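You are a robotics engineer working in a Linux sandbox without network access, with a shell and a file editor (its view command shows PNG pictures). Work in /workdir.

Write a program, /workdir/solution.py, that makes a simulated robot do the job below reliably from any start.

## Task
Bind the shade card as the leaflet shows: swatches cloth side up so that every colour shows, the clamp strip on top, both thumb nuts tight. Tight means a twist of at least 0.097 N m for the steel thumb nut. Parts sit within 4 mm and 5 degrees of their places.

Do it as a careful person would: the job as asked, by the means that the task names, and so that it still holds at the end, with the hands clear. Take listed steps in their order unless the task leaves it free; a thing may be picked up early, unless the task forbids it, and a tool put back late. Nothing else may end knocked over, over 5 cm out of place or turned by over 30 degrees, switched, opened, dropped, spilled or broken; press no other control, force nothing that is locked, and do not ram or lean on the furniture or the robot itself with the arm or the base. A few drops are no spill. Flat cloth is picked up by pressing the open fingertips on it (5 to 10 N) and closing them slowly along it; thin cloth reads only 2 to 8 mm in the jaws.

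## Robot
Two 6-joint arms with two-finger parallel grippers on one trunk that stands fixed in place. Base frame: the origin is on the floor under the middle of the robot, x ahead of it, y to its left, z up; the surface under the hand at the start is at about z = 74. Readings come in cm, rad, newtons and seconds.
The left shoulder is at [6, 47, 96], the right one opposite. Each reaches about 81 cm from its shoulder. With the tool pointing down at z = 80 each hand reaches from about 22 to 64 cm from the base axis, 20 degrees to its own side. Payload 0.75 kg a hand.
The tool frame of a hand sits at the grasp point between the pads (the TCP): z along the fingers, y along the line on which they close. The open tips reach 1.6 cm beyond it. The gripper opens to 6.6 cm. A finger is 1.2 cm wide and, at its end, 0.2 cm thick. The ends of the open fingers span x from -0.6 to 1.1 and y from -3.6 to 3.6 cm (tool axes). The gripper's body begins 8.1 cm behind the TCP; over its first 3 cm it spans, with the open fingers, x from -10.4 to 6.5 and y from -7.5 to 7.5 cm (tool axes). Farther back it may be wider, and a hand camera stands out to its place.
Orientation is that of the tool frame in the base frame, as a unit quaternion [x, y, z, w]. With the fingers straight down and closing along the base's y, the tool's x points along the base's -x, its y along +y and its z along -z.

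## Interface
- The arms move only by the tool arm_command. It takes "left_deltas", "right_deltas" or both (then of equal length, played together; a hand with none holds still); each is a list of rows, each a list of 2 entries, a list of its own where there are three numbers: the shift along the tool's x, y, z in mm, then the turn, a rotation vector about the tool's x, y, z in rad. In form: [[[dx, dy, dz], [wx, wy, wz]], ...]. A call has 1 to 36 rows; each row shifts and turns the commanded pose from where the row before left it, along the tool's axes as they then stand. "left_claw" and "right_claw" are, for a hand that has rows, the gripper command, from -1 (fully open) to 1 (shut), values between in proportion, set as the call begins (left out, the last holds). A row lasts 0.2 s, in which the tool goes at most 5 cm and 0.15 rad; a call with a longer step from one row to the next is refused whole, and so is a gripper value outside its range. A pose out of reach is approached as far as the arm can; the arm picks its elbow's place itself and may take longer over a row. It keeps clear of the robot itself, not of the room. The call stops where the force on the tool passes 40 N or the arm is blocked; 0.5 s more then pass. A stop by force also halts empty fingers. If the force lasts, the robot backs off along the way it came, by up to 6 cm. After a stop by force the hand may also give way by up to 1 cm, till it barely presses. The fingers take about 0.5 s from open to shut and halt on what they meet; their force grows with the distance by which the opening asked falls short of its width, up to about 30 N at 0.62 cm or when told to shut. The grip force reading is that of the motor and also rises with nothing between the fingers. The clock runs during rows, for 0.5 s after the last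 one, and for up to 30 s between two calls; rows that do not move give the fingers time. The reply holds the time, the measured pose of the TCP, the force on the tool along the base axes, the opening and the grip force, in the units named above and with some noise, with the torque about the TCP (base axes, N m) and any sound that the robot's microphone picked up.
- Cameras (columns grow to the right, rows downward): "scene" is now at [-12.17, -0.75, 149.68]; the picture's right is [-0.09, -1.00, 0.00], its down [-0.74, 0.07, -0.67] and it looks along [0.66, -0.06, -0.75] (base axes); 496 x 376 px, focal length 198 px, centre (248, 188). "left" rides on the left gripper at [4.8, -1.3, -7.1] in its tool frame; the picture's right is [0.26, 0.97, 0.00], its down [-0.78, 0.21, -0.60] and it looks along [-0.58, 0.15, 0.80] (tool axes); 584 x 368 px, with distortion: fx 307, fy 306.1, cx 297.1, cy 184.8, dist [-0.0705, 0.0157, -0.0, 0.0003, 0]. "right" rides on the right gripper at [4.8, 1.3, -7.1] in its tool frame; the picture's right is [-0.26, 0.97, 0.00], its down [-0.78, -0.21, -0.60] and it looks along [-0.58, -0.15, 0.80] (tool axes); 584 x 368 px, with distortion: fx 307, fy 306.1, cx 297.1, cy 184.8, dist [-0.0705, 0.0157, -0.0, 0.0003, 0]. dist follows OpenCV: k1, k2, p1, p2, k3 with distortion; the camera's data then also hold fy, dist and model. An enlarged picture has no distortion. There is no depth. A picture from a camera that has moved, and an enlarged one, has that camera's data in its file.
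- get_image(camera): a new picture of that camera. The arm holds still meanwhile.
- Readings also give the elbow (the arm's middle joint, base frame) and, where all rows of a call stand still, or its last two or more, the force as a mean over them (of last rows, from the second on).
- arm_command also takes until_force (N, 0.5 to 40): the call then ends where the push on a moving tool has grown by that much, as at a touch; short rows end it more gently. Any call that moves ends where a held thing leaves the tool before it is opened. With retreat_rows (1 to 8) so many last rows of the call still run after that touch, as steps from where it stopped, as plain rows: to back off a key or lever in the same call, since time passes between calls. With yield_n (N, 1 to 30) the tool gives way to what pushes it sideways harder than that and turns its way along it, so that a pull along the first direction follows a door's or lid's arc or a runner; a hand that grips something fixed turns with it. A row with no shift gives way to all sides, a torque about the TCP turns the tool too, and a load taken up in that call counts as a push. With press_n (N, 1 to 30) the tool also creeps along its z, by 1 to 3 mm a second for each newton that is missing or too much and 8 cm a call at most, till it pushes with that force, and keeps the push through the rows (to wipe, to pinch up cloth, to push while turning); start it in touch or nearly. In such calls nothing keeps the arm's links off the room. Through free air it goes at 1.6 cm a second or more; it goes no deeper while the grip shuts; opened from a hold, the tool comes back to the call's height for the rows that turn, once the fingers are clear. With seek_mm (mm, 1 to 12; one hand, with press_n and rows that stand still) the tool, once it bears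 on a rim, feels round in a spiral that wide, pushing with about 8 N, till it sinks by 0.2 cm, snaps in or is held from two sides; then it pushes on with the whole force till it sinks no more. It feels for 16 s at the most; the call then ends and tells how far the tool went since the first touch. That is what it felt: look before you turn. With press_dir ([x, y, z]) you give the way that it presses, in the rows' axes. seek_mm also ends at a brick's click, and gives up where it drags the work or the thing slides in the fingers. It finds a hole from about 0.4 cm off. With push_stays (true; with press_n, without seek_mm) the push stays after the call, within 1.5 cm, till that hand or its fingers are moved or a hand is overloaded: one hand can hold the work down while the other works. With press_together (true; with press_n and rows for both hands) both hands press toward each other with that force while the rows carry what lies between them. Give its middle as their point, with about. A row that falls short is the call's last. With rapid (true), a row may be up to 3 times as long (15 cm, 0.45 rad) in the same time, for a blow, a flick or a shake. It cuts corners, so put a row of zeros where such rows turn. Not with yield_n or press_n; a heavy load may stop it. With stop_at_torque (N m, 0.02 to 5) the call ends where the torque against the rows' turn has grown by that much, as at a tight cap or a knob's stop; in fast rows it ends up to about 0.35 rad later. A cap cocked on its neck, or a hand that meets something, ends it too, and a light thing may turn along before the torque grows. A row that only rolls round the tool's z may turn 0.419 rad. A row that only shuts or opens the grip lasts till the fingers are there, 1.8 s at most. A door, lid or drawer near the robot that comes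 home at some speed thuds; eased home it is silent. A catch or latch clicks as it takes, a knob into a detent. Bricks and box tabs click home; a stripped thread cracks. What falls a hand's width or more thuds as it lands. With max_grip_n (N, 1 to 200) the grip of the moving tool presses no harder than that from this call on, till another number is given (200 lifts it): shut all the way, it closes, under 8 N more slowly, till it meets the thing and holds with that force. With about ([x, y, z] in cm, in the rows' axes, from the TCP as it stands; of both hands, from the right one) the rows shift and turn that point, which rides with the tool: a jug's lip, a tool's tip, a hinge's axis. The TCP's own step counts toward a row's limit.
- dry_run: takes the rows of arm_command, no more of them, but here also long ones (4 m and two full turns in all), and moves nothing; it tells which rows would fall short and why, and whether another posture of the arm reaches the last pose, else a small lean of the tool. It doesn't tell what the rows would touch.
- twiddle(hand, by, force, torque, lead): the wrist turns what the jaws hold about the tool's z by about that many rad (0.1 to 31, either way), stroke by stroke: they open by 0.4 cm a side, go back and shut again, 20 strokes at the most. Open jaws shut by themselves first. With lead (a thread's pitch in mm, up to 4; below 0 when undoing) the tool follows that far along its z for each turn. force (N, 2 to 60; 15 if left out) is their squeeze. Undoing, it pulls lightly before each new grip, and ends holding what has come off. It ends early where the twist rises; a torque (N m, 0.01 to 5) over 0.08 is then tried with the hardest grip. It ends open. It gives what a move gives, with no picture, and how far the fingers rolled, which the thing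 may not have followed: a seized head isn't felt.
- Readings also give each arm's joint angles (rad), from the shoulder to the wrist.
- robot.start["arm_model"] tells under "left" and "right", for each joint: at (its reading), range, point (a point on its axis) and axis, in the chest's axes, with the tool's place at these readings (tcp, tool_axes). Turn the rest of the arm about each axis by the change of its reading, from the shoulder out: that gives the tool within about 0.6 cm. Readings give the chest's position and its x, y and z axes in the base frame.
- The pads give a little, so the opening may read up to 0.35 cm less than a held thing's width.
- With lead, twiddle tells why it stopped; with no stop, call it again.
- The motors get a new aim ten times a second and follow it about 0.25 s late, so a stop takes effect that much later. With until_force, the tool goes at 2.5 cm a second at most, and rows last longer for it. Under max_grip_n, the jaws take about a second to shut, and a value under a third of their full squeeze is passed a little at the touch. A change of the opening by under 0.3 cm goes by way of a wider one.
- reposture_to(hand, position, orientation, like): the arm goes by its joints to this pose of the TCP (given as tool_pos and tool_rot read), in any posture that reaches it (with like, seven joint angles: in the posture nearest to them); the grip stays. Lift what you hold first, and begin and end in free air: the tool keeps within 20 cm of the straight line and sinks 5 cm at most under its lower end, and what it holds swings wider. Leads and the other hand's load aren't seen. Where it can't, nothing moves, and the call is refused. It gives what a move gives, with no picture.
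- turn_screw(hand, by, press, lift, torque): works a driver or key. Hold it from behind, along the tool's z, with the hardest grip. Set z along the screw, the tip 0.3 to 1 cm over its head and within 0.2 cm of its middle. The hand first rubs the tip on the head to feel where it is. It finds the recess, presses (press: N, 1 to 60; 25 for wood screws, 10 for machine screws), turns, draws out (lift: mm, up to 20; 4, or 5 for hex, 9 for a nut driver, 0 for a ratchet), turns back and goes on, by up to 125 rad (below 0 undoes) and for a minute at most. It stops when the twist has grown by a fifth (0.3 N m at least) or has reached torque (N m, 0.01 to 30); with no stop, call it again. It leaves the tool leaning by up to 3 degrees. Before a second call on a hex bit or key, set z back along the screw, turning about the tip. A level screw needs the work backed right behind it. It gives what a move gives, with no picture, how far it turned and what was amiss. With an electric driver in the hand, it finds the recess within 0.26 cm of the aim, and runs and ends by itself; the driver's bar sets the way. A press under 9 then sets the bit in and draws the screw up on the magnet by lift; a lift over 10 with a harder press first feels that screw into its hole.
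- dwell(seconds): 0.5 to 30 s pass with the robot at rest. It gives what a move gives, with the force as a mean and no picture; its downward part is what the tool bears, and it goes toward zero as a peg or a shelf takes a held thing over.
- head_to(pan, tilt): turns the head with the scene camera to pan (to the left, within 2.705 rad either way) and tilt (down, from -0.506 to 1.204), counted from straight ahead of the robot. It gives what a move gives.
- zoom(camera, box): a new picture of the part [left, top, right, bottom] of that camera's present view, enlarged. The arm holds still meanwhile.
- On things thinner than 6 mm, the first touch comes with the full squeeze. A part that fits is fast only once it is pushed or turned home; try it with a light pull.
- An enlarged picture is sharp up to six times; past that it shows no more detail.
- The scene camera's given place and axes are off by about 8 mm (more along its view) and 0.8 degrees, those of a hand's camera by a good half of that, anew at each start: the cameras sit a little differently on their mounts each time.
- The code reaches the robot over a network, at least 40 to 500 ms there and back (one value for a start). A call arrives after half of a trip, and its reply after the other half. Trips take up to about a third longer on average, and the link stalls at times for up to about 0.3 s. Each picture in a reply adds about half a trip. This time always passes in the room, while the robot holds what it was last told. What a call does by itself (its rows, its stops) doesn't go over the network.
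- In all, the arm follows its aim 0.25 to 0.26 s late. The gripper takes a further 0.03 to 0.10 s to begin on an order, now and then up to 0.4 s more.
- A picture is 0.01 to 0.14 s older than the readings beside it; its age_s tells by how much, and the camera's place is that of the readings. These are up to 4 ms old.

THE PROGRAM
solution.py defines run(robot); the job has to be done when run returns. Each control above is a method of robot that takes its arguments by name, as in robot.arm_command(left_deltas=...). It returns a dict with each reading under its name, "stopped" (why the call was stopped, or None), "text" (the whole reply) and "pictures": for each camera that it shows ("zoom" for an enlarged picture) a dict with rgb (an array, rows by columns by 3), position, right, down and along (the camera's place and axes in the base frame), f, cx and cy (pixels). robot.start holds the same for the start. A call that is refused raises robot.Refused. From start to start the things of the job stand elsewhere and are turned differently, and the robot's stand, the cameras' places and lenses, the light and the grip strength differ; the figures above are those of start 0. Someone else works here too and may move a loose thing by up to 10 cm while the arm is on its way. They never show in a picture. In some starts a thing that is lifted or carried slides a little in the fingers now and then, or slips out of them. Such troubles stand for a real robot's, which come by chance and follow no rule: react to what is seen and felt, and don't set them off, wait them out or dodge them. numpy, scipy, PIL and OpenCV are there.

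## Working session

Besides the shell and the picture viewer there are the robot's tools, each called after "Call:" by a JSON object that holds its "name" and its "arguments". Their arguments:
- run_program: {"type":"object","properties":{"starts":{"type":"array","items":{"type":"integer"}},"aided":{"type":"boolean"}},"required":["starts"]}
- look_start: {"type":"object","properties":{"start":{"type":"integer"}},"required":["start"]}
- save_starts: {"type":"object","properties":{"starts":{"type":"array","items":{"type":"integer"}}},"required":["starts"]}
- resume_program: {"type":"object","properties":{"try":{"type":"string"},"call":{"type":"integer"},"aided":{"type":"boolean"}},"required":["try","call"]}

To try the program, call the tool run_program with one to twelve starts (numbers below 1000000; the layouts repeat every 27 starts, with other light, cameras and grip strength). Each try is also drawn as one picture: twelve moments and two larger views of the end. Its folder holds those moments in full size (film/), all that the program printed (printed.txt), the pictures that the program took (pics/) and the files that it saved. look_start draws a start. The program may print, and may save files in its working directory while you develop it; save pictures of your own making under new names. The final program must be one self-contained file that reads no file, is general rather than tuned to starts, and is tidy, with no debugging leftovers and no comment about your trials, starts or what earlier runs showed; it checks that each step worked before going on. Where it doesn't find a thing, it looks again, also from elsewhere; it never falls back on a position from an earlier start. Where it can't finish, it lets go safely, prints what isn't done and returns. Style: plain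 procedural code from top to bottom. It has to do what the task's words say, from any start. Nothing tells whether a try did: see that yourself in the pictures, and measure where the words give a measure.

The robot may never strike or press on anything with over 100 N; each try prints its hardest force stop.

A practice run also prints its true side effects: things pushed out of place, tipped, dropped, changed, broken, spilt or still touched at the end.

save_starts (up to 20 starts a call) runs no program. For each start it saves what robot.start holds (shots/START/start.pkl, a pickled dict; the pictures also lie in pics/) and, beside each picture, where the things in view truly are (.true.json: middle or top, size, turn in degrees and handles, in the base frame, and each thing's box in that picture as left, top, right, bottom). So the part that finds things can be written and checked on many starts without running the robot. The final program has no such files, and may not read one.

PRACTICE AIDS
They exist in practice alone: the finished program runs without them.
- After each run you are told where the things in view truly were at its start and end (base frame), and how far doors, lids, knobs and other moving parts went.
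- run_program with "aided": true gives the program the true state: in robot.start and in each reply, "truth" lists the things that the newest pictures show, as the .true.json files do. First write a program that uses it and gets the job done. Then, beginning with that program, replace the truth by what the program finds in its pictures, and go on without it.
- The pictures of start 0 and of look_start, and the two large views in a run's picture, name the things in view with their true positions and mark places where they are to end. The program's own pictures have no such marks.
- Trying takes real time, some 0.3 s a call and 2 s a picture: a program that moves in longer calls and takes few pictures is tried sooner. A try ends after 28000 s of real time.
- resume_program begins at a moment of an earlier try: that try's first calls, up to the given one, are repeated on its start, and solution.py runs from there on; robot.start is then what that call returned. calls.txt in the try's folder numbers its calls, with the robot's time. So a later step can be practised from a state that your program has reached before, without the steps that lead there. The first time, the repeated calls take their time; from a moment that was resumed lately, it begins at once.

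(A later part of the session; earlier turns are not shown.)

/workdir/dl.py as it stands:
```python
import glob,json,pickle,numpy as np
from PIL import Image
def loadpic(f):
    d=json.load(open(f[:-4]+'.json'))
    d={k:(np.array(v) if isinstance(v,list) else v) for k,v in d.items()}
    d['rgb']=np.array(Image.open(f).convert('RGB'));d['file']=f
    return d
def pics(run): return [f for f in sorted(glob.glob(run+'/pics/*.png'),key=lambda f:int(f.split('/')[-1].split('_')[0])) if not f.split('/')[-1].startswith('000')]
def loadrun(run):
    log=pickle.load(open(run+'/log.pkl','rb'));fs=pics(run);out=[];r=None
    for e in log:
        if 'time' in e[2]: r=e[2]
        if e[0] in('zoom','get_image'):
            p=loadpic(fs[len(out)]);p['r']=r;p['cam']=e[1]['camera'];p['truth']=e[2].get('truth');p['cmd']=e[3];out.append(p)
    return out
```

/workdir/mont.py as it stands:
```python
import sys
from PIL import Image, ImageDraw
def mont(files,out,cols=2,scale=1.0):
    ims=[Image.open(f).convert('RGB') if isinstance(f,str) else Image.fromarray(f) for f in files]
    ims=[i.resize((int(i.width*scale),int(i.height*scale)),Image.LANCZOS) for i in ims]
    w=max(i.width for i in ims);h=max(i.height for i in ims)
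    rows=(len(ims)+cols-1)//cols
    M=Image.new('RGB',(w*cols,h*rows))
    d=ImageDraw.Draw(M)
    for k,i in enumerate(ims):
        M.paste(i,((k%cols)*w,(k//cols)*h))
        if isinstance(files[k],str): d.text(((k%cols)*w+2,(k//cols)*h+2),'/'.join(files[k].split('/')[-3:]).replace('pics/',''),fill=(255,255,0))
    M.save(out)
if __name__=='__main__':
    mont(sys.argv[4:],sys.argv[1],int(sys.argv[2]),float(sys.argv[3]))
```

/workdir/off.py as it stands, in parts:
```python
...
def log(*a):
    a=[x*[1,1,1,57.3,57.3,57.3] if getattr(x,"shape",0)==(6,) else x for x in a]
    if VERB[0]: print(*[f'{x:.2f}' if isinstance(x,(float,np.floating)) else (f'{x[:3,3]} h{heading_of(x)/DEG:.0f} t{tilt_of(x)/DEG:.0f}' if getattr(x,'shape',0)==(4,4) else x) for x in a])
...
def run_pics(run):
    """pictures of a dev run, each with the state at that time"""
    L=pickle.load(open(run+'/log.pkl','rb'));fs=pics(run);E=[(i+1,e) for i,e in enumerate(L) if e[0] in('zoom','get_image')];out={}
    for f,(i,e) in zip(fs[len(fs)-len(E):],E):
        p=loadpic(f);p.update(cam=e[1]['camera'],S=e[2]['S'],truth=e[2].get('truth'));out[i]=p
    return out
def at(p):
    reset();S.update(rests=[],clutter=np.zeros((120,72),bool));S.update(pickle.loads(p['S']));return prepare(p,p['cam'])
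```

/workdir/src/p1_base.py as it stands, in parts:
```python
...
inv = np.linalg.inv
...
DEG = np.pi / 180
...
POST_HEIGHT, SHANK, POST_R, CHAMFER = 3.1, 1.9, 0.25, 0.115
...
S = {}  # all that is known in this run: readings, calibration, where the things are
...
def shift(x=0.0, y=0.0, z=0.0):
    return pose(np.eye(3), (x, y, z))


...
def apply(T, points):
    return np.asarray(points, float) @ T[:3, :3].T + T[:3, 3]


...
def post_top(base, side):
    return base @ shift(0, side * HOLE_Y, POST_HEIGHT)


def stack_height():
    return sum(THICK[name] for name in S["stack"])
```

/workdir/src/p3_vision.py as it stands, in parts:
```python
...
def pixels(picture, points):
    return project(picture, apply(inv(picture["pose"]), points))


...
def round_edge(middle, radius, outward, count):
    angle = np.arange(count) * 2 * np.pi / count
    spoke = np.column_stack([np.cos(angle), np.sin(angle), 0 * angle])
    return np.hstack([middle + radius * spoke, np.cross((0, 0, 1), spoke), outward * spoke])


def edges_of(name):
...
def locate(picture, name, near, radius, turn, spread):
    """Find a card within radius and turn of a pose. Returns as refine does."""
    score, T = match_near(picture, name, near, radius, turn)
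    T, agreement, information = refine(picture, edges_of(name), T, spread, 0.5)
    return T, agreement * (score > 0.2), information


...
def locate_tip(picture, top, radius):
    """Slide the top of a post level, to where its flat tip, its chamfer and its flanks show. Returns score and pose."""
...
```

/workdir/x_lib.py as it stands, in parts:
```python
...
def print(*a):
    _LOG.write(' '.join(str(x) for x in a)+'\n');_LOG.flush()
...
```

```bash
cd /workdir && awk '/MARK cards/{f=1} f' runs/025_start2/log.txt | cut -c1-200 | head -70
```

```text
[222 494s] MARK cards
[224 499s] nut standing 0.23 0.30 [ 36.61 -35.92  74.07] h0.0 t0.1
[224 499s] nut lying 0.72 [ 36.86 -35.88  74.75] 0.00
[224 499s] move nut right [ 37.32 -35.88  75.9 ] h-0.0 t144.0 [41.37  9.08 76.73] h88.2 t146.0
[227 512s] nut standing 0.20 0.28 [ 35.64 -35.51  74.35] h0.0 t0.1
[227 512s] nut lying 0.69 [ 36.88 -35.81  74.75] 0.00
[231 519s] at nut [-0.02  0.02 -0.04 -0.03  0.09 -0.01]
[242 555s] nut standing 0.96 0.95 [41.48 10.92 76.13] h-0.0 t0.0
[244 562s] nut standing 0.01 0.02 [40.1  10.08 75.9 ] h0.0 t0.0
[244 562s] nut lying 0.00 [40.92 10.86 75.95] 120.00
[247 568s] spot 0.93 [44.57  2.   76.2 ]
[249 574s] nut standing 0.96 0.97 [44.05  2.1  76.16] h-0.0 t0.1
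[251 581s] nut standing 0.94 0.97 [44.03  2.04 76.05] h0.0 t0.1
[253 584s] at nut [ 0.06 -0.06  0.04 -0.11 -0.15  0.07]
[257 591s] post 1.00 [ 0.49  0.01 -0.18 -0.07 -0.05  0.01] 0.47 [-0.05 -0.07]
[257 591s] held nut 0.83 0.97 [-0.36  0.   -0.01 -0.38 -0.08 -0.  ]
[262 600s] over [-0.03 -0.14 -0.3   0.14  0.08 -0.01]
[263 603s] down 0 [ 0.02 -0.06 -0.    0.02  0.1  -0.01] 0.50
[266 606s] on post 0.98 [0.02 0.03 0.07] [(78.0, 140.0)]
[270 623s] stroke False False 5.71 33.20
[273 628s] on post 1.00 [ 0.08 -0.    0.07] [(78.0, 173.0)]
[278 646s] stroke False False 5.70 33.00
[281 651s] on post 0.97 [0.02 0.03 0.08] [(78.0, -154.0)]
[286 670s] stroke False False 5.70 32.90
[289 674s] on post 1.00 [-0.01  0.01  0.08] [(78.0, -122.0)]
[294 692s] stroke False False 5.70 33.10
[297 698s] on post 1.00 [-0.01  0.08  0.08] [(78.0, -91.0)]
[302 715s] stroke False False 5.70 33.10
[305 720s] on post 0.98 [0.04 0.06 0.08] [(78.0, -58.0)]
[309 734s] stroke False False 5.71 32.60
[312 740s] on post 1.00 [-0.03  0.05  0.09] [(78.0, -23.0)]
[316 754s] stroke False False 5.70 33.10
[319 758s] on post 1.00 [-0.01  0.08  0.07] [(78.0, 7.0)]
[323 774s] stroke False False 5.70 33.20
[326 779s] on post 1.00 [-0.01  0.06  0.08] [(78.0, 43.0)]
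[331 794s] stroke False False 5.70 33.00
[334 799s] on post 1.00 [0.06 0.08 0.08] [(78.0, 81.0)]
[339 814s] stroke False False 5.70 33.30
[342 819s] on post 0.97 [-0.01  0.11  0.08] [(78.0, 114.0)]
[347 834s] stroke False False 5.70 33.00
[350 839s] on post 0.95 [-0.01  0.09  0.07] [(78.0, 146.0)]
[354 853s] stroke False False 5.70 33.00
[357 858s] on post 0.97 [-0.09  0.1   0.07] [(78.0, 174.0)]
[362 877s] stroke False False 5.70 33.00
[365 882s] on post 0.97 [-0.06  0.07  0.07] [(78.0, -153.0)]
[369 898s] stroke False False 5.70 32.60
[372 903s] on post 0.98 [-0.    0.2   0.07] [(78.0, -119.0)]
[377 918s] stroke False False 5.69 32.70
[380 923s] on post 0.97 [-0.02  0.18  0.08] [(78.0, -85.0)]
[384 937s] stroke False False 5.70 32.90
[388 943s] base candidate [30.15  9.73 75.19] h99.2 t0.0 True None 0.97 [ 0.13 -0.06 -0.01 -0.   -0.02 -0.11]
[388 943s] base candidate [30.43  9.79 75.67] h99.2 t5.3 True None 0.76 [ 0.11  0.29 -0.01 -0.01 -0.02  0.22]
[388 943s] see_base left 0.93
[388 943s] base [30.15  9.73 75.19] h99.1 t0.0 err [ 0.29  0.99 -0.01 -0.   -0.02  0.1 ]
[393 958s] on post 0.97 [ 0.11 -0.04  0.13] [(78.0, -54.0)]
[398 973s] stroke False False 5.70 33.50
[401 978s] on post 0.97 [0.   0.03 0.14] [(78.0, -19.0)]
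[405 992s] stroke False False 5.70 33.10
[408 998s] on post 1.00 [-0.1  -0.1   0.11] [(78.0, 22.0)]
[412 1012s] stroke False False 5.70 33.50
[415 1018s] on post 1.00 [-0.14 -0.02  0.14] [(78.0, 60.0)]
[419 1031s] stroke False False 5.70 33.30
[422 1036s] on post 1.00 [-0.06 -0.1   0.14] [(78.0, 96.0)]
[427 1053s] stroke False False 5.71 33.30
[430 1058s] on post 0.98 [-0.06 -0.    0.12] [(78.0, 137.0)]
[434 1071s] stroke False False 5.71 33.30
[437 1076s] on post 0.97 [-0.01 -0.02  0.12] [(78.0, 170.0)]
[440 1088s] stroke False False 5.70 33.20
[443 1092s] on post 0.98 [-0.   -0.07  0.11] [(78.0, -157.0)]
[446 1104s] stroke False False 5.70 33.20
```

```bash
cd /workdir && awk '/MARK cards/{f=1} f' runs/025_start20/log.txt | cut -c1-200 | grep -v "stroke False False 5" | awk '/on post/{c++; if (c>12 && c%8) next} {print}' | head -120
```

```text
[383 888s] MARK cards
[385 895s] nut standing 0.93 0.95 [ 61.21 -35.47  76.14] h-0.0 t0.0
[385 895s] move nut right [ 61.13 -35.18  77.35] h105.1 t152.0 [41.24  9.75 77.1 ] h-121.8 t152.0
[387 900s] nut standing 0.98 1.00 [ 61.23 -35.4   76.1 ] h-0.0 t0.1
[390 906s] at nut [ 0.04 -0.06 -0.08  0.02 -0.02 -0.14]
[399 936s] nut standing 0.96 0.98 [41.45 10.64 76.13] h-0.0 t0.0
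[401 943s] nut standing 0.90 0.97 [41.4  10.6  76.05] h0.0 t0.1
[405 951s] at nut [0.22 0.1  0.11 0.01 0.24 0.14]
[409 958s] post 0.95 [ 0.16  0.19 -0.09 -0.01 -0.    0.13] 0.58 [-0.02  0.25]
[409 958s] held nut 0.66 0.88 [-0.19  0.    0.11  0.12  0.32 -0.  ]
[414 969s] over [-0.05  0.09 -0.22  0.07 -0.01  0.03]
[415 972s] down 0 [-0.23 -0.21  0.69 -0.35  0.57 -0.05] 0.50
[418 978s] down 1 [-0.02 -0.04  0.68 -0.25  0.17 -0.04] 0.50
[421 984s] down 2 [-0.11 -0.13  0.68 -0.42  0.49 -0.05] 0.50
[424 991s] down 3 [-0.05 -0.04  0.64 -0.42  0.33 -0.21] 0.50
[429 997s] post 0.79 [-0.31 -0.13 -0.11 -0.02 -0.02  0.13] 0.53 [-0.1   0.28]
[429 997s] held nut 0.72 0.92 [-0.15  0.01  0.22 -0.07  1.26 -0.  ]
[431 1003s] over [-0.   -0.01 -0.32 -0.01  0.07  0.03]
[432 1006s] down 0 [-0.27 -0.15  0.71 -0.6   0.65  0.11] 0.50
[435 1012s] down 1 [-0.   -0.03  0.63 -0.17  0.42 -0.05] 0.50
[438 1018s] down 2 [-0.1  -0.12  0.64 -0.5   0.41  0.11] 0.50
[441 1025s] down 3 [ 0.09  0.02  0.61 -0.16 -0.07 -0.05] 0.50
[446 1031s] post 0.81 [-0.29 -0.14 -0.01 -0.03 -0.01  0.16] 0.53 [-0.08  0.28]
[446 1031s] held nut 0.41 0.84 [-0.09  0.    0.42 -0.25  5.68 -0.  ]
[454 1054s] base candidate [31.2  11.41 75.29] h84.6 t0.0 True None 0.84 [ 0.02 -0.03  0.   -0.    0.   -0.51]
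[454 1054s] base candidate [31.24 11.32 75.79] h84.6 t6.5 True None 0.68 [-0.03  0.08 -0.    0.    0.   -0.47]
[454 1054s] see_base left 0.83
[454 1054s] base [31.2  11.41 75.29] h84.1 t0.0 err [ 0.24  0.12  0.09 -0.    0.    0.1 ]
[456 1058s] nut standing 0.94 0.98 [31.42 20.02 74.88] h-0.0 t0.0
[458 1065s] nut standing 0.89 0.92 [31.4  20.06 74.8 ] h-0.0 t0.1
[462 1073s] at nut [-0.17 -0.01 -0.1   0.05 -0.25  0.09]
[466 1080s] post 0.92 [-0.02  0.03  0.12 -0.02 -0.01  0.21] 0.59 [-0.02  0.25]
[466 1080s] held nut 0.61 0.89 [ 0.29  0.01 -0.06 -0.1  -0.91  0.  ]
[469 1087s] over [-0.03  0.01 -0.22  0.13  0.07 -0.08]
[470 1090s] down 0 [-0.27 -0.08  0.36 -0.11  0.34  0.05] 0.50
[473 1095s] on post 0.95 [ 0.12 -0.34  0.44] [(78.5, 148.0)]
[481 1121s] on post 0.98 [ 0.14 -0.36  0.38] [(78.4, -175.0)]
[489 1143s] on post 0.98 [ 0.13 -0.21  0.3 ] [(78.3, -152.0)]
[496 1166s] on post 0.97 [-0.04 -0.01  0.21] [(78.2, -108.0)]
[504 1192s] on post 1.00 [ 0.14 -0.    0.15] [(78.2, -63.0)]
[511 1217s] on post 0.98 [0.01 0.09 0.1 ] [(78.1, -18.0)]
[519 1244s] on post 0.95 [0.15 0.05 0.02] [(78.0, 27.0)]
[523 1264s] STOP arm_command stopped in row 36 (left hand): the torque grew by the amount asked; the commanded pose is now the measured one
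[523 1264s] stroke False True 4.92 33.50
[526 1269s] on post 0.95 [ 0.16  0.03 -0.06] [(78.0, 116.0)]
[530 1285s] stroke True False 0.97 32.70
[533 1288s] on post 0.97 [ 0.23  0.01 -0.03] [(78.0, 98.0)]
[537 1300s] STOP arm_command stopped in row 14 (left hand): the torque grew by the amount asked; the commanded pose is now the measured one
[537 1300s] stroke False True 1.86 32.90
[540 1304s] on post 0.94 [ 0.14  0.02 -0.04] [(78.0, 94.0)]
[544 1318s] STOP arm_command stopped in row 26 (left hand): the torque grew by the amount asked; the commanded pose is now the measured one
[544 1318s] stroke True True 0.71 33.20
[552 1341s] nut standing 0.97 0.98 [ 61.01 -17.65  76.22] h-0.0 t0.0
[552 1341s] move nut right [ 60.89 -17.92  77.42] h-112.9 t152.0 [41.24  9.75 77.1 ] h-121.8 t152.0
[554 1349s] nut standing 0.99 0.98 [ 60.87 -17.69  76.07] h-0.0 t0.2
[558 1358s] at nut [ 0.19  0.06  0.08  0.12 -0.15 -0.09]
[567 1387s] nut standing 0.92 0.94 [41.56 10.67 76.13] h-0.0 t0.0
[569 1394s] nut standing 0.92 0.94 [41.51 10.6  76.06] h0.0 t0.1
[571 1399s] at nut [ 0.01  0.   -0.09 -0.09  0.03  0.12]
[575 1406s] post 0.92 [-0.05 -0.34 -0.4  -0.01 -0.   -2.13] 0.39 [-0.07  0.12]
[575 1406s] held nut 0.60 0.73 [ 0.21  0.01 -0.07 -0.05 -0.95 -0.  ]
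[580 1416s] over [-0.12 -0.02 -0.35 -0.14 -0.18 -0.17]
[581 1420s] down 0 [-0.38 -0.1   0.9  -0.68  0.79  0.23] 0.50
[584 1426s] down 1 [ 0.   -0.13  0.74 -0.39  0.41  0.07] 0.50
[587 1432s] down 2 [-0.02 -0.04  0.7  -0.47  0.32 -0.09] 0.50
[590 1439s] down 3 [ 0.02 -0.05  0.7  -0.3   0.34 -0.09] 0.50
[595 1445s] post 0.74 [-0.05 -0.98  0.2  -0.02  0.02  0.78] 0.10 [ 0.4  -0.35]
[595 1445s] held nut 0.66 0.81 [ 0.26 -0.01  0.3   0.05 -1.31 -0.  ]
[603 1468s] base candidate [31.45 11.73 75.24] h82.2 t0.0 False None 0.83 [-0.81  0.05  0.01 -0.    0.    1.39]
[603 1468s] base candidate [31.41 11.63 75.81] h85.2 t6.3 False None 0.64 [-0.85  0.11 -0.    0.    0.   -1.54]
[603 1468s] see_base left -0.24
[603 1468s] base [31.45 11.73 75.24] h83.6 t0.0 err [ 0.18  0.1   0.04 -0.    0.    0.57]
[608 1480s] find_base 0.57 144.87 78.39
[608 1480s] base [31.58 11.76 75.2 ] h84.5 t0.0 err [ 0.23 -0.02 -0.    0.    0.    1.5 ]
[610 1487s] base candidate [31.38 11.73 75.24] h84.5 t0.0 True None 0.94 [ 0.13 -0.07  0.01  0.    0.02 -0.95]
[610 1487s] base candidate [31.68 11.84 75.86] h84.5 t6.4 True None 0.85 [ 0.03  0.26 -0.   -0.   -0.   -1.18]
[610 1487s] see_base left 0.89
[610 1487s] base [31.38 11.73 75.24] h83.5 t0.0 err [0.17 0.17 0.04 0.   0.02 0.55]
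[612 1491s] nut standing 0.97 1.00 [41.37 10.1  76.15] h-0.0 t0.1
[614 1499s] nut standing 0.93 1.00 [41.36 10.04 76.07] h0.0 t0.1
[617 1505s] at nut [ 0.06 -0.04 -0.1  -0.06  0.13  0.14]
[621 1512s] post 0.68 [-0.08 -1.01  0.06 -0.01  0.01 -1.17] 0.09 [ 0.4 -0.3]
[621 1512s] held nut 0.66 0.84 [ 0.09  0.01 -0.05 -0.59  0.26  0.  ]
[629 1535s] base candidate [31.46 11.73 75.23] h83.5 t0.0 False None 0.89 [ 0.09  0.07  0.01 -0.    0.    0.1 ]
[629 1535s] base candidate [31.44 11.64 75.79] h83.6 t6.4 False None 0.72 [ 0.01  0.11 -0.    0.    0.    0.07]
[629 1535s] see_base left -0.03
[629 1535s] base [31.44 11.64 75.79] h83.7 t6.4 err [ 0.1   0.11  0.59 -6.41 -0.58  0.62]
[634 1548s] find_base 0.57 144.98 79.10
[634 1548s] base [31.58 11.76 75.2 ] h84.5 t0.0 err [ 0.23 -0.02 -0.    0.    0.    1.5 ]
[636 1554s] base candidate [31.38 11.72 75.23] h84.5 t0.0 True None 0.91 [ 0.12 -0.06  0.01  0.    0.02 -0.89]
[636 1554s] base candidate [31.67 11.83 75.86] h84.5 t6.5 True None 0.82 [ 0.03  0.25 -0.   -0.   -0.   -1.16]
[636 1554s] see_base left 0.87
[636 1554s] base [31.38 11.72 75.23] h83.6 t0.0 err [0.16 0.18 0.03 0.   0.02 0.61]
[638 1559s] nut standing 0.95 0.95 [41.63 10.11 76.16] h-0.0 t0.1
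[640 1566s] nut standing 0.87 0.94 [41.59 10.1  76.06] h0.0 t0.1
[642 1571s] at nut [ 0.04 -0.03 -0.14  0.   -0.02 -0.  ]
[646 1578s] post 0.83 [-0.03 -0.06  0.04 -0.02  0.01 -1.16] 0.41 [-0.08  0.33]
[646 1578s] held nut 0.66 0.81 [-0.04  0.01 -0.13  0.03  0.35  0.  ]
[649 1585s] over [-0.01  0.02 -0.28 -0.02  0.06  0.11]
[650 1588s] down 0 [-0.15 -0.12  0.52 -0.36  0.42  0.03] 0.50
[653 1594s] down 1 [ 0.05  0.03  0.48 -0.1   0.19 -0.05] 0.50
[656 1598s] on post 0.77 [ 0.43  2.16 -1.97] [(78.0, 93.0), (75.9, -168.0)]
[661 1614s] TQ 0.10 False 41.83 [(78.0, 93.0), (75.9, -168.0)] -7.00
[665 1622s] base candidate [31.47 11.72 75.23] h82.4 t0.0 True None 0.84 [-0.84  0.05  0.01 -0.    0.    1.14]
[665 1622s] base candidate [31.44 11.63 75.8 ] h85.5 t6.3 False None 0.70 [ 0.06  0.11 -0.    0.    0.   -1.8 ]
[665 1622s] see_base left 0.59
[665 1622s] base [31.47 11.72 75.23] h83.6 t0.0 err [ 0.17  0.09  0.03 -0.    0.    0.59]
[669 1630s] on post 0.17 [ 0.39 -0.48 -0.21] [(78.0, 93.0), (75.9, -168.0)]
[671 1636s] TQ 0.10 False 42.14 [(78.0, 93.0), (75.9, -168.0)] -7.00
[675 1644s] base candidate [31.45 11.71 75.23] h83.6 t0.0 True None 0.81 [-0.82  0.07  0.01 -0.    0.    0.02]
[675 1644s] base candidate [31.44 11.63 75.79] h83.6 t6.5 False None 0.56 [ 0.75  0.14 -0.   -0.    0.    0.17]
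[675 1644s] see_base left 0.56
[675 1644s] base [31.45 11.71 75.23] h83.6 t0.0 err [ 0.16  0.11  0.03 -0.    0.    0.61]
[679 1656s] spot 0.56 [35.01 14.57 75.  ]
[681 1662s] nut standing 0.84 0.94 [33.8  14.05 76.17] h0.0 t0.0
[684 1674s] nut standing 0.71 0.95 [33.75 13.92 76.1 ] h-0.0 t0.1
[688 1682s] at nut [ 0.05  0.13  0.   -0.08 -0.06  0.15]
[692 1692s] post 0.96 [-0.09 -0.02 -0.05 -0.    0.   -1.22] 0.43 [-0.05  0.08]
[692 1692s] held nut 0.70 0.86 [-0.04  0.01 -0.04 -0.22  0.19 -0.  ]
[697 1703s] over [-0.09 -0.07 -0.25  0.21 -0.2   0.02]
```

```bash
cd /workdir && awk '/MARK cards/{f=1} f' runs/025_start6/log.txt | cut -c1-200 | head -60; ls runs/025_start2; cat runs/025_start2/printed.txt | tail -20
```

```text
[255 536s] MARK cards
[257 542s] nut standing 0.33 0.38 [ 58.57 -37.49  74.24] h0.0 t0.0
[257 542s] nut lying 0.64 [ 58.74 -37.4   74.75] 94.00
[257 542s] move nut right [ 58.71 -36.94  75.9 ] h94.0 t144.0 [41.37  9.08 76.73] h88.1 t146.0
[259 548s] nut standing 0.17 0.25 [ 59.21 -36.54  75.04] h-0.0 t0.1
[259 548s] nut lying 0.53 [ 58.81 -37.21  74.75] 98.00
[263 554s] at nut [-0.37  0.21 -0.42 -0.41 -0.22  0.46]
[267 562s] nut standing 0.32 0.36 [ 58.7  -37.06  74.92] h-0.0 t0.0
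[267 562s] nut lying 0.61 [ 58.75 -37.39  74.75] 94.00
[267 562s] move nut right [ 58.72 -36.93  75.9 ] h94.0 t144.0 [41.37  9.08 76.73] h88.1 t146.0
[269 568s] nut standing 0.18 0.27 [ 58.81 -38.35  73.91] h-0.0 t0.3
[269 568s] nut lying 0.49 [ 58.82 -37.16  74.75] 94.00
[273 574s] at nut [-0.4   0.11 -0.37 -0.19 -0.22  0.05]
[277 581s] nut standing 0.32 0.42 [ 58.7  -37.07  74.87] h-0.0 t0.0
[277 581s] nut lying 0.61 [ 58.72 -37.34  74.75] 90.00
[277 581s] move nut right [ 58.72 -36.88  75.9 ] h90.0 t144.0 [41.37  9.08 76.73] h88.1 t146.0
[279 587s] nut standing 0.22 0.33 [ 58.63 -38.3   74.39] h-0.0 t0.1
[279 587s] nut lying 0.53 [ 58.87 -37.15  74.75] 94.00
[283 594s] at nut [-0.39  0.3  -0.95 -0.69  0.05  0.16]
[287 602s] nut standing 0.30 0.48 [ 58.7  -37.07  74.94] h0.0 t0.0
[287 602s] nut lying 0.63 [ 58.77 -37.38  74.75] 94.00
[287 602s] move nut right [ 58.73 -36.92  75.9 ] h94.0 t144.0 [41.37  9.08 76.73] h88.1 t146.0
[289 608s] nut standing 0.19 0.27 [ 58.7  -36.92  74.49] h0.0 t0.2
[289 608s] nut lying 0.49 [ 58.83 -37.02  74.75] 94.00
[293 614s] at nut [-0.1   0.31 -1.11 -1.38  0.19 -0.13]
[297 622s] nut standing 0.31 0.39 [ 58.69 -37.06  74.99] h0.0 t0.0
[297 622s] nut lying 0.63 [ 58.73 -37.37  74.75] 94.00
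[297 622s] move nut right [ 58.7  -36.91  75.9 ] h94.0 t144.0 [41.37  9.08 76.73] h88.1 t146.0
[299 628s] nut standing 0.16 0.22 [ 58.71 -36.85  74.52] h0.0 t0.2
[299 628s] nut lying 0.51 [ 58.84 -37.05  74.75] 94.00
[303 634s] at nut [-0.51  0.35  0.02 -0.54 -0.14  0.82]
[307 642s] nut standing 0.26 0.39 [ 58.68 -37.2   74.75] h-0.0 t0.0
[307 642s] nut lying 0.61 [ 58.74 -37.36  74.75] 94.00
[307 642s] move nut right [ 58.71 -36.9   75.9 ] h94.0 t144.0 [41.37  9.08 76.73] h88.1 t146.0
[309 648s] nut standing 0.18 0.20 [ 58.84 -36.36  74.72] h0.0 t0.1
[309 648s] nut lying 0.48 [ 58.89 -37.04  74.75] 94.00
[313 655s] at nut [-0.06  0.18 -1.11 -0.6   0.15 -0.41]
[317 662s] nut standing 0.26 0.34 [ 59.76 -37.09  74.49] h0.0 t0.0
[317 662s] nut lying 0.64 [ 59.79 -37.27  74.75] 98.00
[317 662s] move nut right [ 59.73 -36.81  75.9 ] h98.0 t144.0 [41.37  9.08 76.73] h88.1 t146.0
[319 668s] nut standing 0.18 0.23 [ 60.15 -39.38  73.43] h-0.0 t0.3
[319 668s] nut lying 0.49 [ 60.02 -36.91  74.75] 94.00
[321 672s] STOP arm_command stopped in row 5 (right hand): the force on the tool passed its limit at 40 N (the readings are from after the stop); the commanded pose is now the measured one
[321 672s] at nut [-0.32  0.38 -1.07 -1.13  0.09  0.26]
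[327 682s] nut standing 0.22 0.38 [ 59.75 -37.35  74.37] h0.0 t0.0
[327 682s] nut lying 0.65 [ 59.84 -37.3   74.75] 98.00
[327 682s] move nut right [ 59.78 -36.84  75.9 ] h98.0 t144.0 [41.37  9.08 76.73] h88.1 t146.0
[329 687s] nut standing 0.22 0.23 [ 59.74 -37.41  74.69] h0.0 t0.1
[329 687s] nut lying 0.53 [ 59.95 -37.11  74.75] 94.00
[333 694s] at nut [-0.51  0.29 -0.37 -0.7  -0.37  0.46]
[337 701s] nut standing 0.27 0.34 [ 59.76 -37.2   73.2 ] h0.0 t0.0
[337 701s] nut lying 0.66 [ 59.81 -37.25  74.75] 94.00
[337 701s] move nut right [ 59.77 -36.79  75.9 ] h94.0 t144.0 [41.37  9.08 76.73] h88.1 t146.0
[339 707s] nut standing 0.18 0.19 [ 59.85 -36.47  75.01] h0.0 t0.1
[339 707s] nut lying 0.52 [ 59.96 -37.14  74.75] 98.00
[343 714s] at nut [-0.33  0.34 -0.93 -0.86 -0.15  0.39]
[347 721s] nut standing 0.23 0.42 [ 59.74 -37.25  72.78] h0.0 t0.0
[347 721s] nut lying 0.66 [ 59.82 -37.24  74.75] 90.00
[347 721s] move nut right [ 59.82 -36.78  75.9 ] h90.0 t144.0 [41.37  9.08 76.73] h88.1 t146.0
[349 728s] nut standing 0.18 0.27 [ 59.86 -37.7   74.54] h0.0 t0.2
calls.txt
film
film.png
log.pkl
log.txt
pics
printed.txt
solution.py
state_cal.pkl
state_cards.pkl
Stopped, since the first nut does not go on tight. Not done: first nut, second nut.
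```

```bash
cd /workdir && cat vw.py; ls runs/025_start2/pics | sed -n '95,135p' | grep png | tr '\n' ' '; python vw.py 3 0.9 025_start2:242,244,249,251,257,266 025_start6:257,259,269
```

```text
# view pictures of a run: vw.py cols scale run:n,n,n run:n
from off import *
ims=[]
for a in sys.argv[3:]:
    run,ns=a.split(':'); P=run_pics('runs/'+run)
    for n in ns.split(','):
        n=max(k for k in P if k<=int(n)); im=P[n]['rgb'].copy(); cv2.putText(im,f'{run} {n}',(4,14),0,.5,(255,255,0),1); ims.append(im)
mont(ims,'m.png',int(sys.argv[1]),float(sys.argv[2]))
1117_zoom.png 1125_zoom.png 1132_zoom.png 1139_zoom.png 1148_zoom.png 114_left.png 1156_zoom.png 1164_zoom.png 116_left.png 1170_zoom.png 1177_zoom.png 1183_zoom.png 1190_left.png 1195_zoom.png 1204_zoom.png 1211_zoom.png 1219_zoom.png 1227_zoom.png 122_left.png 1234_zoom.png 
```

View /workdir/m.png

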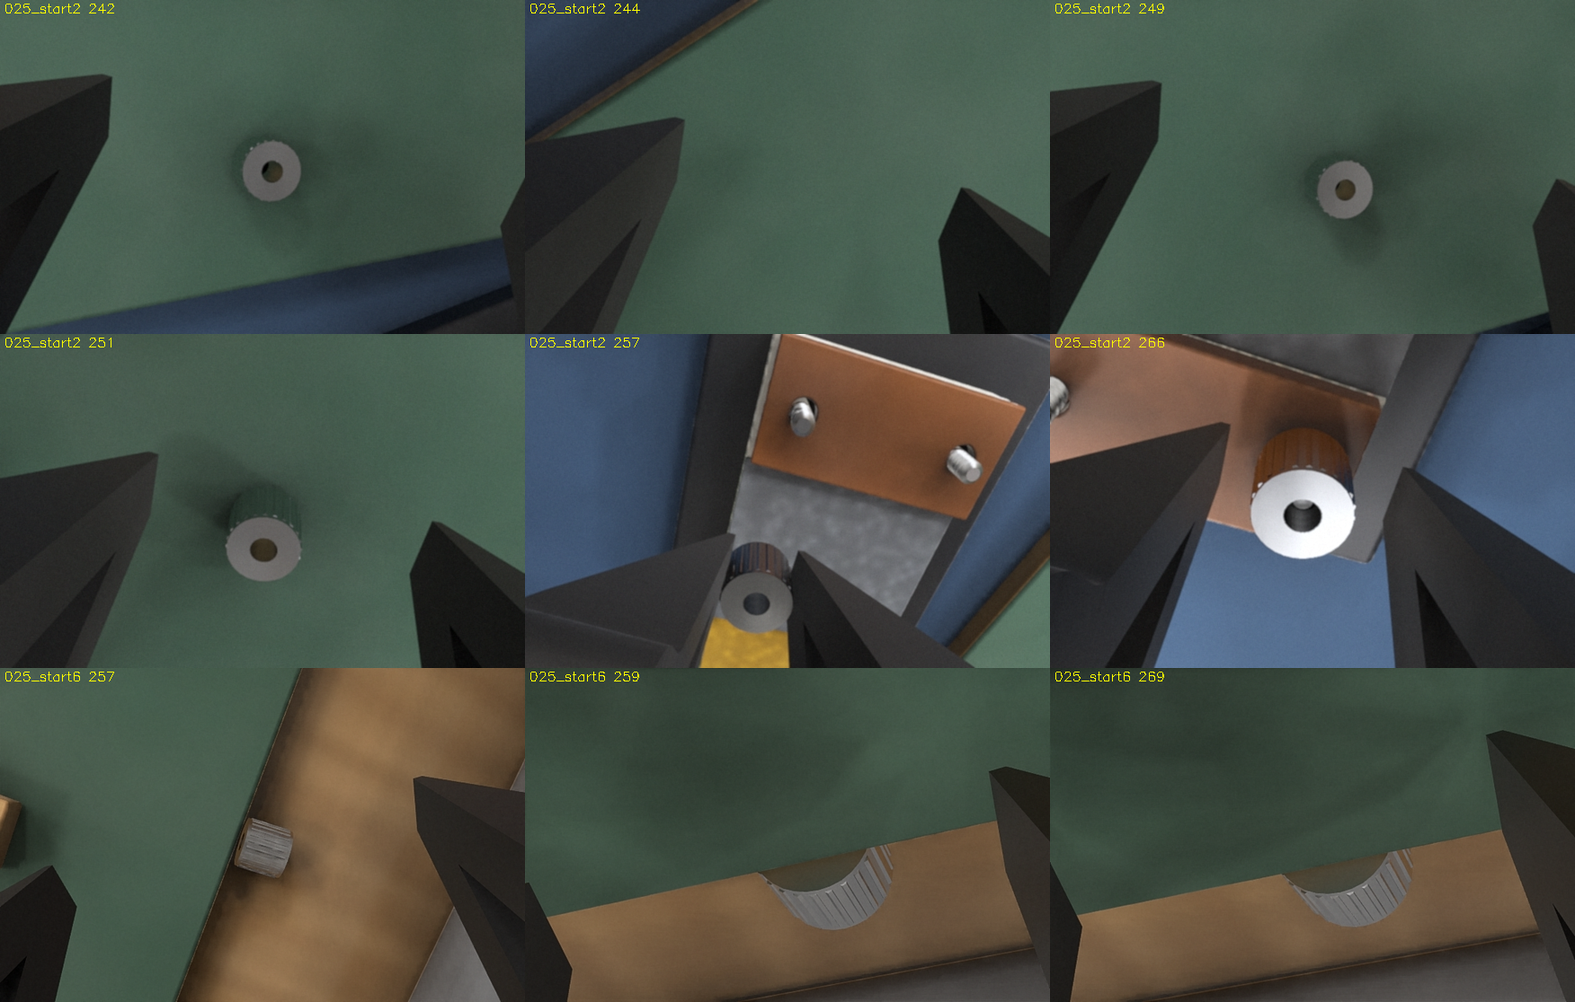

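```bash
cd /workdir && cat > q1.py <<'E'
import pickle,sys
for run,ns in (('025_start2',(30,224,242,249,266,300)),('025_start12',(215,232,277)),('025_start6',(257,))):
    C=pickle.load(open(f'runs/{run}/log.pkl','rb'))
    for n in ns:
        for t in C[n-1][2].get('truth') or []:
            if 'nut' in t['name']: print(run,n,t)
E
python q1.py; for s in 2 6 10; do python - <<E
import json,glob
for t in json.load(open(glob.glob('shots/$s/pics/*scene.true.json')[0])):
    if 'nut' in t['name']: print($s,t)
E
done; python vw.py 3 1 025_start12:215,217,232 025_start2:224,227,266 025_start20:385,387,473
```

```text
025_start2 30 {'name': 'steel thumb nut', 'centre': [37.5, -35.7, 74.7], 'size': [1.5, 1.5, 1.4], 'yaw': 88.0, 'tilt': 90, 'foot_top_z': [73.7, 75.7]}
025_start2 30 {'name': 'steel thumb nut', 'centre': [67.8, -17.4, 75.9], 'size': [1.5, 1.5, 1.4], 'yaw': -56.0, 'tilt': 0, 'foot_top_z': [75.2, 76.6]}
025_start2 224 {'name': 'steel thumb nut', 'centre': [37.5, -35.7, 74.7], 'size': [1.5, 1.5, 1.4], 'yaw': 88.0, 'tilt': 90, 'foot_top_z': [73.7, 75.7]}
025_start2 242 {'name': 'steel thumb nut', 'centre': [42.5, 10.7, 75.9], 'size': [1.5, 1.5, 1.4], 'yaw': 155.0, 'tilt': 180, 'foot_top_z': [75.2, 76.6]}
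025_start2 249 {'name': 'steel thumb nut', 'centre': [45.0, 2.0, 75.9], 'size': [1.5, 1.5, 1.4], 'yaw': 171.0, 'tilt': 180, 'foot_top_z': [75.2, 76.6]}
025_start2 266 {'name': 'steel thumb nut', 'centre': [29.3, 9.1, 78.0], 'size': [1.5, 1.5, 1.4], 'yaw': 140.0, 'tilt': 180, 'foot_top_z': [77.3, 78.7]}
025_start2 300 {'name': 'steel thumb nut', 'centre': [29.3, 9.2, 78.0], 'size': [1.5, 1.5, 1.4], 'yaw': -92.0, 'tilt': 180, 'foot_top_z': [77.3, 78.7]}
025_start12 215 {'name': 'steel thumb nut', 'centre': [42.2, -5.0, 75.9], 'size': [1.5, 1.5, 1.4], 'yaw': 27.0, 'tilt': 0, 'foot_top_z': [75.2, 76.6]}
025_start12 215 {'name': 'steel thumb nut', 'centre': [38.1, -11.7, 75.9], 'size': [1.5, 1.5, 1.4], 'yaw': 71.0, 'tilt': 0, 'foot_top_z': [75.2, 76.6]}
025_start12 232 {'name': 'steel thumb nut', 'centre': [28.3, -8.3, 78.5], 'size': [1.5, 1.5, 1.4], 'yaw': 49.0, 'tilt': 0, 'foot_top_z': [77.8, 79.2]}
025_start12 232 {'name': 'steel thumb nut', 'centre': [38.1, -11.7, 75.9], 'size': [1.5, 1.5, 1.4], 'yaw': 71.0, 'tilt': 0, 'foot_top_z': [75.2, 76.6]}
025_start12 277 {'name': 'steel thumb nut', 'centre': [28.3, -8.5, 78.0], 'size': [1.5, 1.5, 1.4], 'yaw': 41.0, 'tilt': 0, 'foot_top_z': [77.3, 78.7]}
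025_start12 277 {'name': 'steel thumb nut', 'centre': [38.1, -11.7, 75.9], 'size': [1.5, 1.5, 1.4], 'yaw': 71.0, 'tilt': 0, 'foot_top_z': [75.2, 76.6]}
025_start6 257 {'name': 'steel thumb nut', 'centre': [59.1, -37.2, 74.7], 'size': [1.5, 1.5, 1.4], 'yaw': 6.0, 'tilt': 90, 'foot_top_z': [73.7, 75.7]}Traceback (most recent call last):
  File "<stdin>", line 3, in <module>
TypeError: string indices must be integers, not 'str'
Traceback (most recent call last):
  File "<stdin>", line 3, in <module>
TypeError: string indices must be integers, not 'str'
Traceback (most recent call last):
  File "<stdin>", line 3, in <module>
TypeError: string indices must be integers, not 'str'
```

View /workdir/m.png

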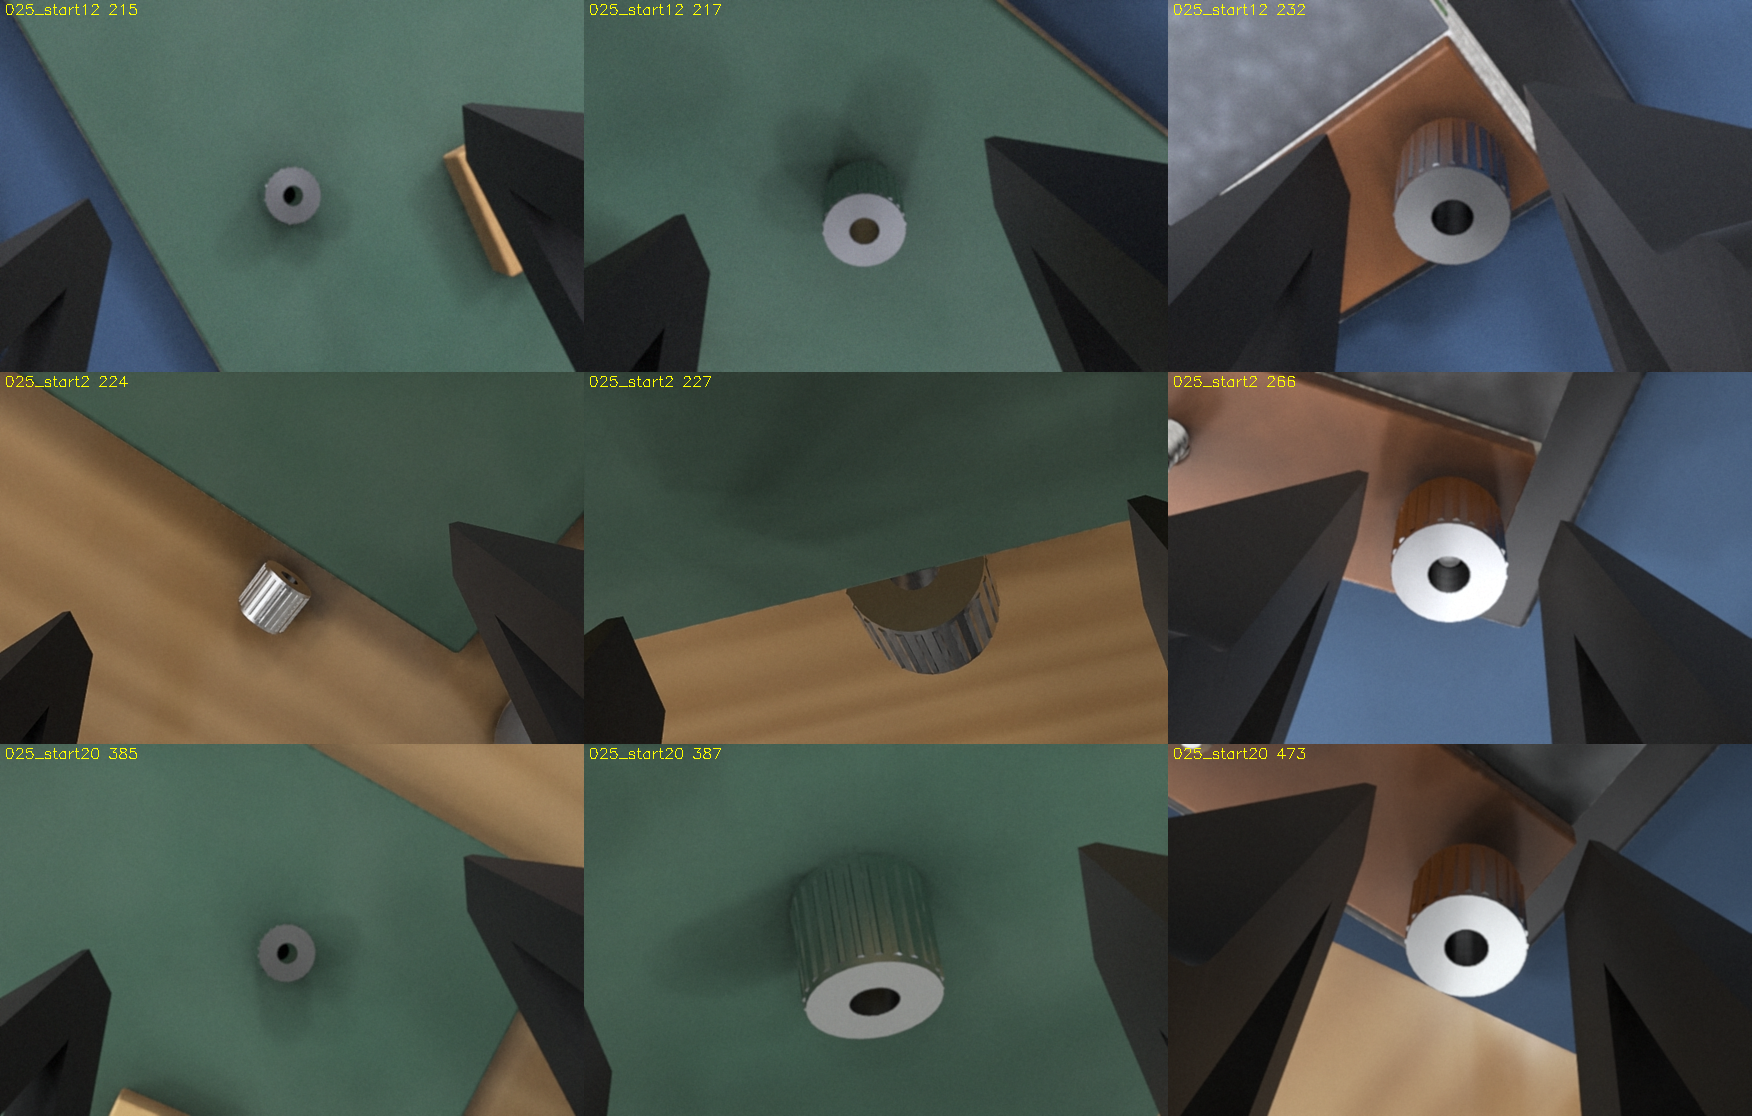

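```bash
cd /workdir
cat off.py; cat > t8.py <<'E'
from off import *
ims=[]
for run,ns in (('025_start20',(409,429,466,575,595,646,692)),('025_start12',(224,295)),('025_start2',(257,))):
    P=run_pics('runs/'+run)
    for n in ns:
        w=at(P[n-1]); c=at(P[n])
        side=1 if n in (409,429,466,224,257) else -1
        on_top=shift(z=stack_height())
        strip,ag,_=locate(w,"strip",S["things"]["base"]@on_top,2,7*DEG,[1,1,.3,.005,.005,.2])
        top=post_top(strip@inv(on_top),side)
        sc,tip=locate_tip(c,top,.4)
        print(run,n,ag,strip[:3,3],sc,(tip-top)[:3,3])
        im=cv2.resize(c['rgb'],None,fx=3,fy=3,interpolation=cv2.INTER_CUBIC)
        def d(pts,col):
            for p in pixels(c,pts): cv2.circle(im,tuple(int(v) for v in (p+.5)*3),1,col,-1)
        d(apply(strip,edges_of('strip')[:,:3]),(0,255,0))
        for T,col in ((top,(0,255,0)),(tip,(255,0,0))):
            d(apply(T,round_edge((0,0,0),POST_R-CHAMFER,1,12)[:,:3]),col)
        m=(pixels(c,strip[:3,3][None])[0]*3).astype(int); x=int(np.clip(m[0]-480,0,im.shape[1]-960)); y=int(np.clip(m[1]-300,0,im.shape[0]-640))
        ims.append(im[y:y+640,x:x+960])
mont(ims[:9],'m.png',3,.68)
E
python t8.py
```

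```text
import glob,sys
for f in sorted(glob.glob('/workdir/src/p[0-9]*.py')): exec(compile(open(f).read(),f,'exec'))
from dl import loadpic,loadrun,pics
from mont import mont
import pickle,time
np.set_printoptions(precision=2,suppress=True,linewidth=170)
def reset():
    S.clear();S.update(shoulder={'left':np.array([6,47,96.]),'right':np.array([6,-47,96.])},error={c:np.zeros(9) for c in('left','right','scene')},mount={h:stated_mount(h) for h in HANDS},balance={c:np.ones(3) for c in('left','right','scene')},stack=[],landmarks={},sightings=[])
def prep(p):
    S['reading']=p['r'];return prepare(p,p['cam'])
def draw(p,T,E,im=None,col=(255,0,255),z=1):
    if im is None: im=cv2.resize(p['rgb'],None,fx=z,fy=z,interpolation=cv2.INTER_CUBIC)
    for u in (pixels(p,apply(T,E[:,:3]))+.5)*z-.5:
        if abs(u).max()<5000: cv2.circle(im,(int(round(u[0])),int(round(u[1]))),1,col,-1)
    return im
VERB=[0]
def log(*a):
    a=[x*[1,1,1,57.3,57.3,57.3] if getattr(x,"shape",0)==(6,) else x for x in a]
    if VERB[0]: print(*[f'{x:.2f}' if isinstance(x,(float,np.floating)) else (f'{x[:3,3]} h{heading_of(x)/DEG:.0f} t{tilt_of(x)/DEG:.0f}' if getattr(x,'shape',0)==(4,4) else x) for x in a])
def check(*a): log(*a)
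def run_pics(run):
    """pictures of a dev run, each with the state at that time"""
    L=pickle.load(open(run+'/log.pkl','rb'));fs=pics(run);E=[(i+1,e) for i,e in enumerate(L) if e[0] in('zoom','get_image')];out={}
    for f,(i,e) in zip(fs[len(fs)-len(E):],E):
        p=loadpic(f);p.update(cam=e[1]['camera'],S=e[2]['S'],truth=e[2].get('truth'));out[i]=p
    return out
def at(p):
    reset();S.update(rests=[],clutter=np.zeros((120,72),bool));S.update(pickle.loads(p['S']));return prepare(p,p['cam'])
025_start20 409 0.9459459459459459 [31.14 11.42 77.41] 0.5769439 [-0.02  0.25  0.  ]
025_start20 429 0.7906976744186046 [31.22 11.35 77.3 ] 0.5302217 [-0.1   0.28  0.  ]
025_start20 466 0.918918918918919 [31.17 11.39 77.41] 0.5894463 [-0.02  0.25  0.  ]
025_start20 575 0.9166666666666666 [31.48 11.56 77.01] 0.38972098 [-0.07  0.12  0.  ]
025_start20 595 0.7352941176470589 [32.38 11.49 77.21] 0.09606693 [ 0.4  -0.35  0.  ]
025_start20 646 0.8333333333333334 [31.43 11.68 77.27] 0.4064404 [-0.08  0.33  0.  ]
025_start20 692 0.9583333333333334 [31.46 11.61 77.18] 0.43293035 [-0.05  0.08  0.  ]
025_start12 224 0.9642857142857143 [26.71 -8.11 77.4 ] 0.32567838 [-0.03  0.05  0.  ]
025_start12 295 0.6923076923076923 [26.21 -8.28 77.36] 0.4579422 [-0.28 -0.13  0.  ]
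025_start2 257 0.9772727272727273 [30.29  9.66 77.23] 0.47080535 [-0.05 -0.07  0.  ]
```

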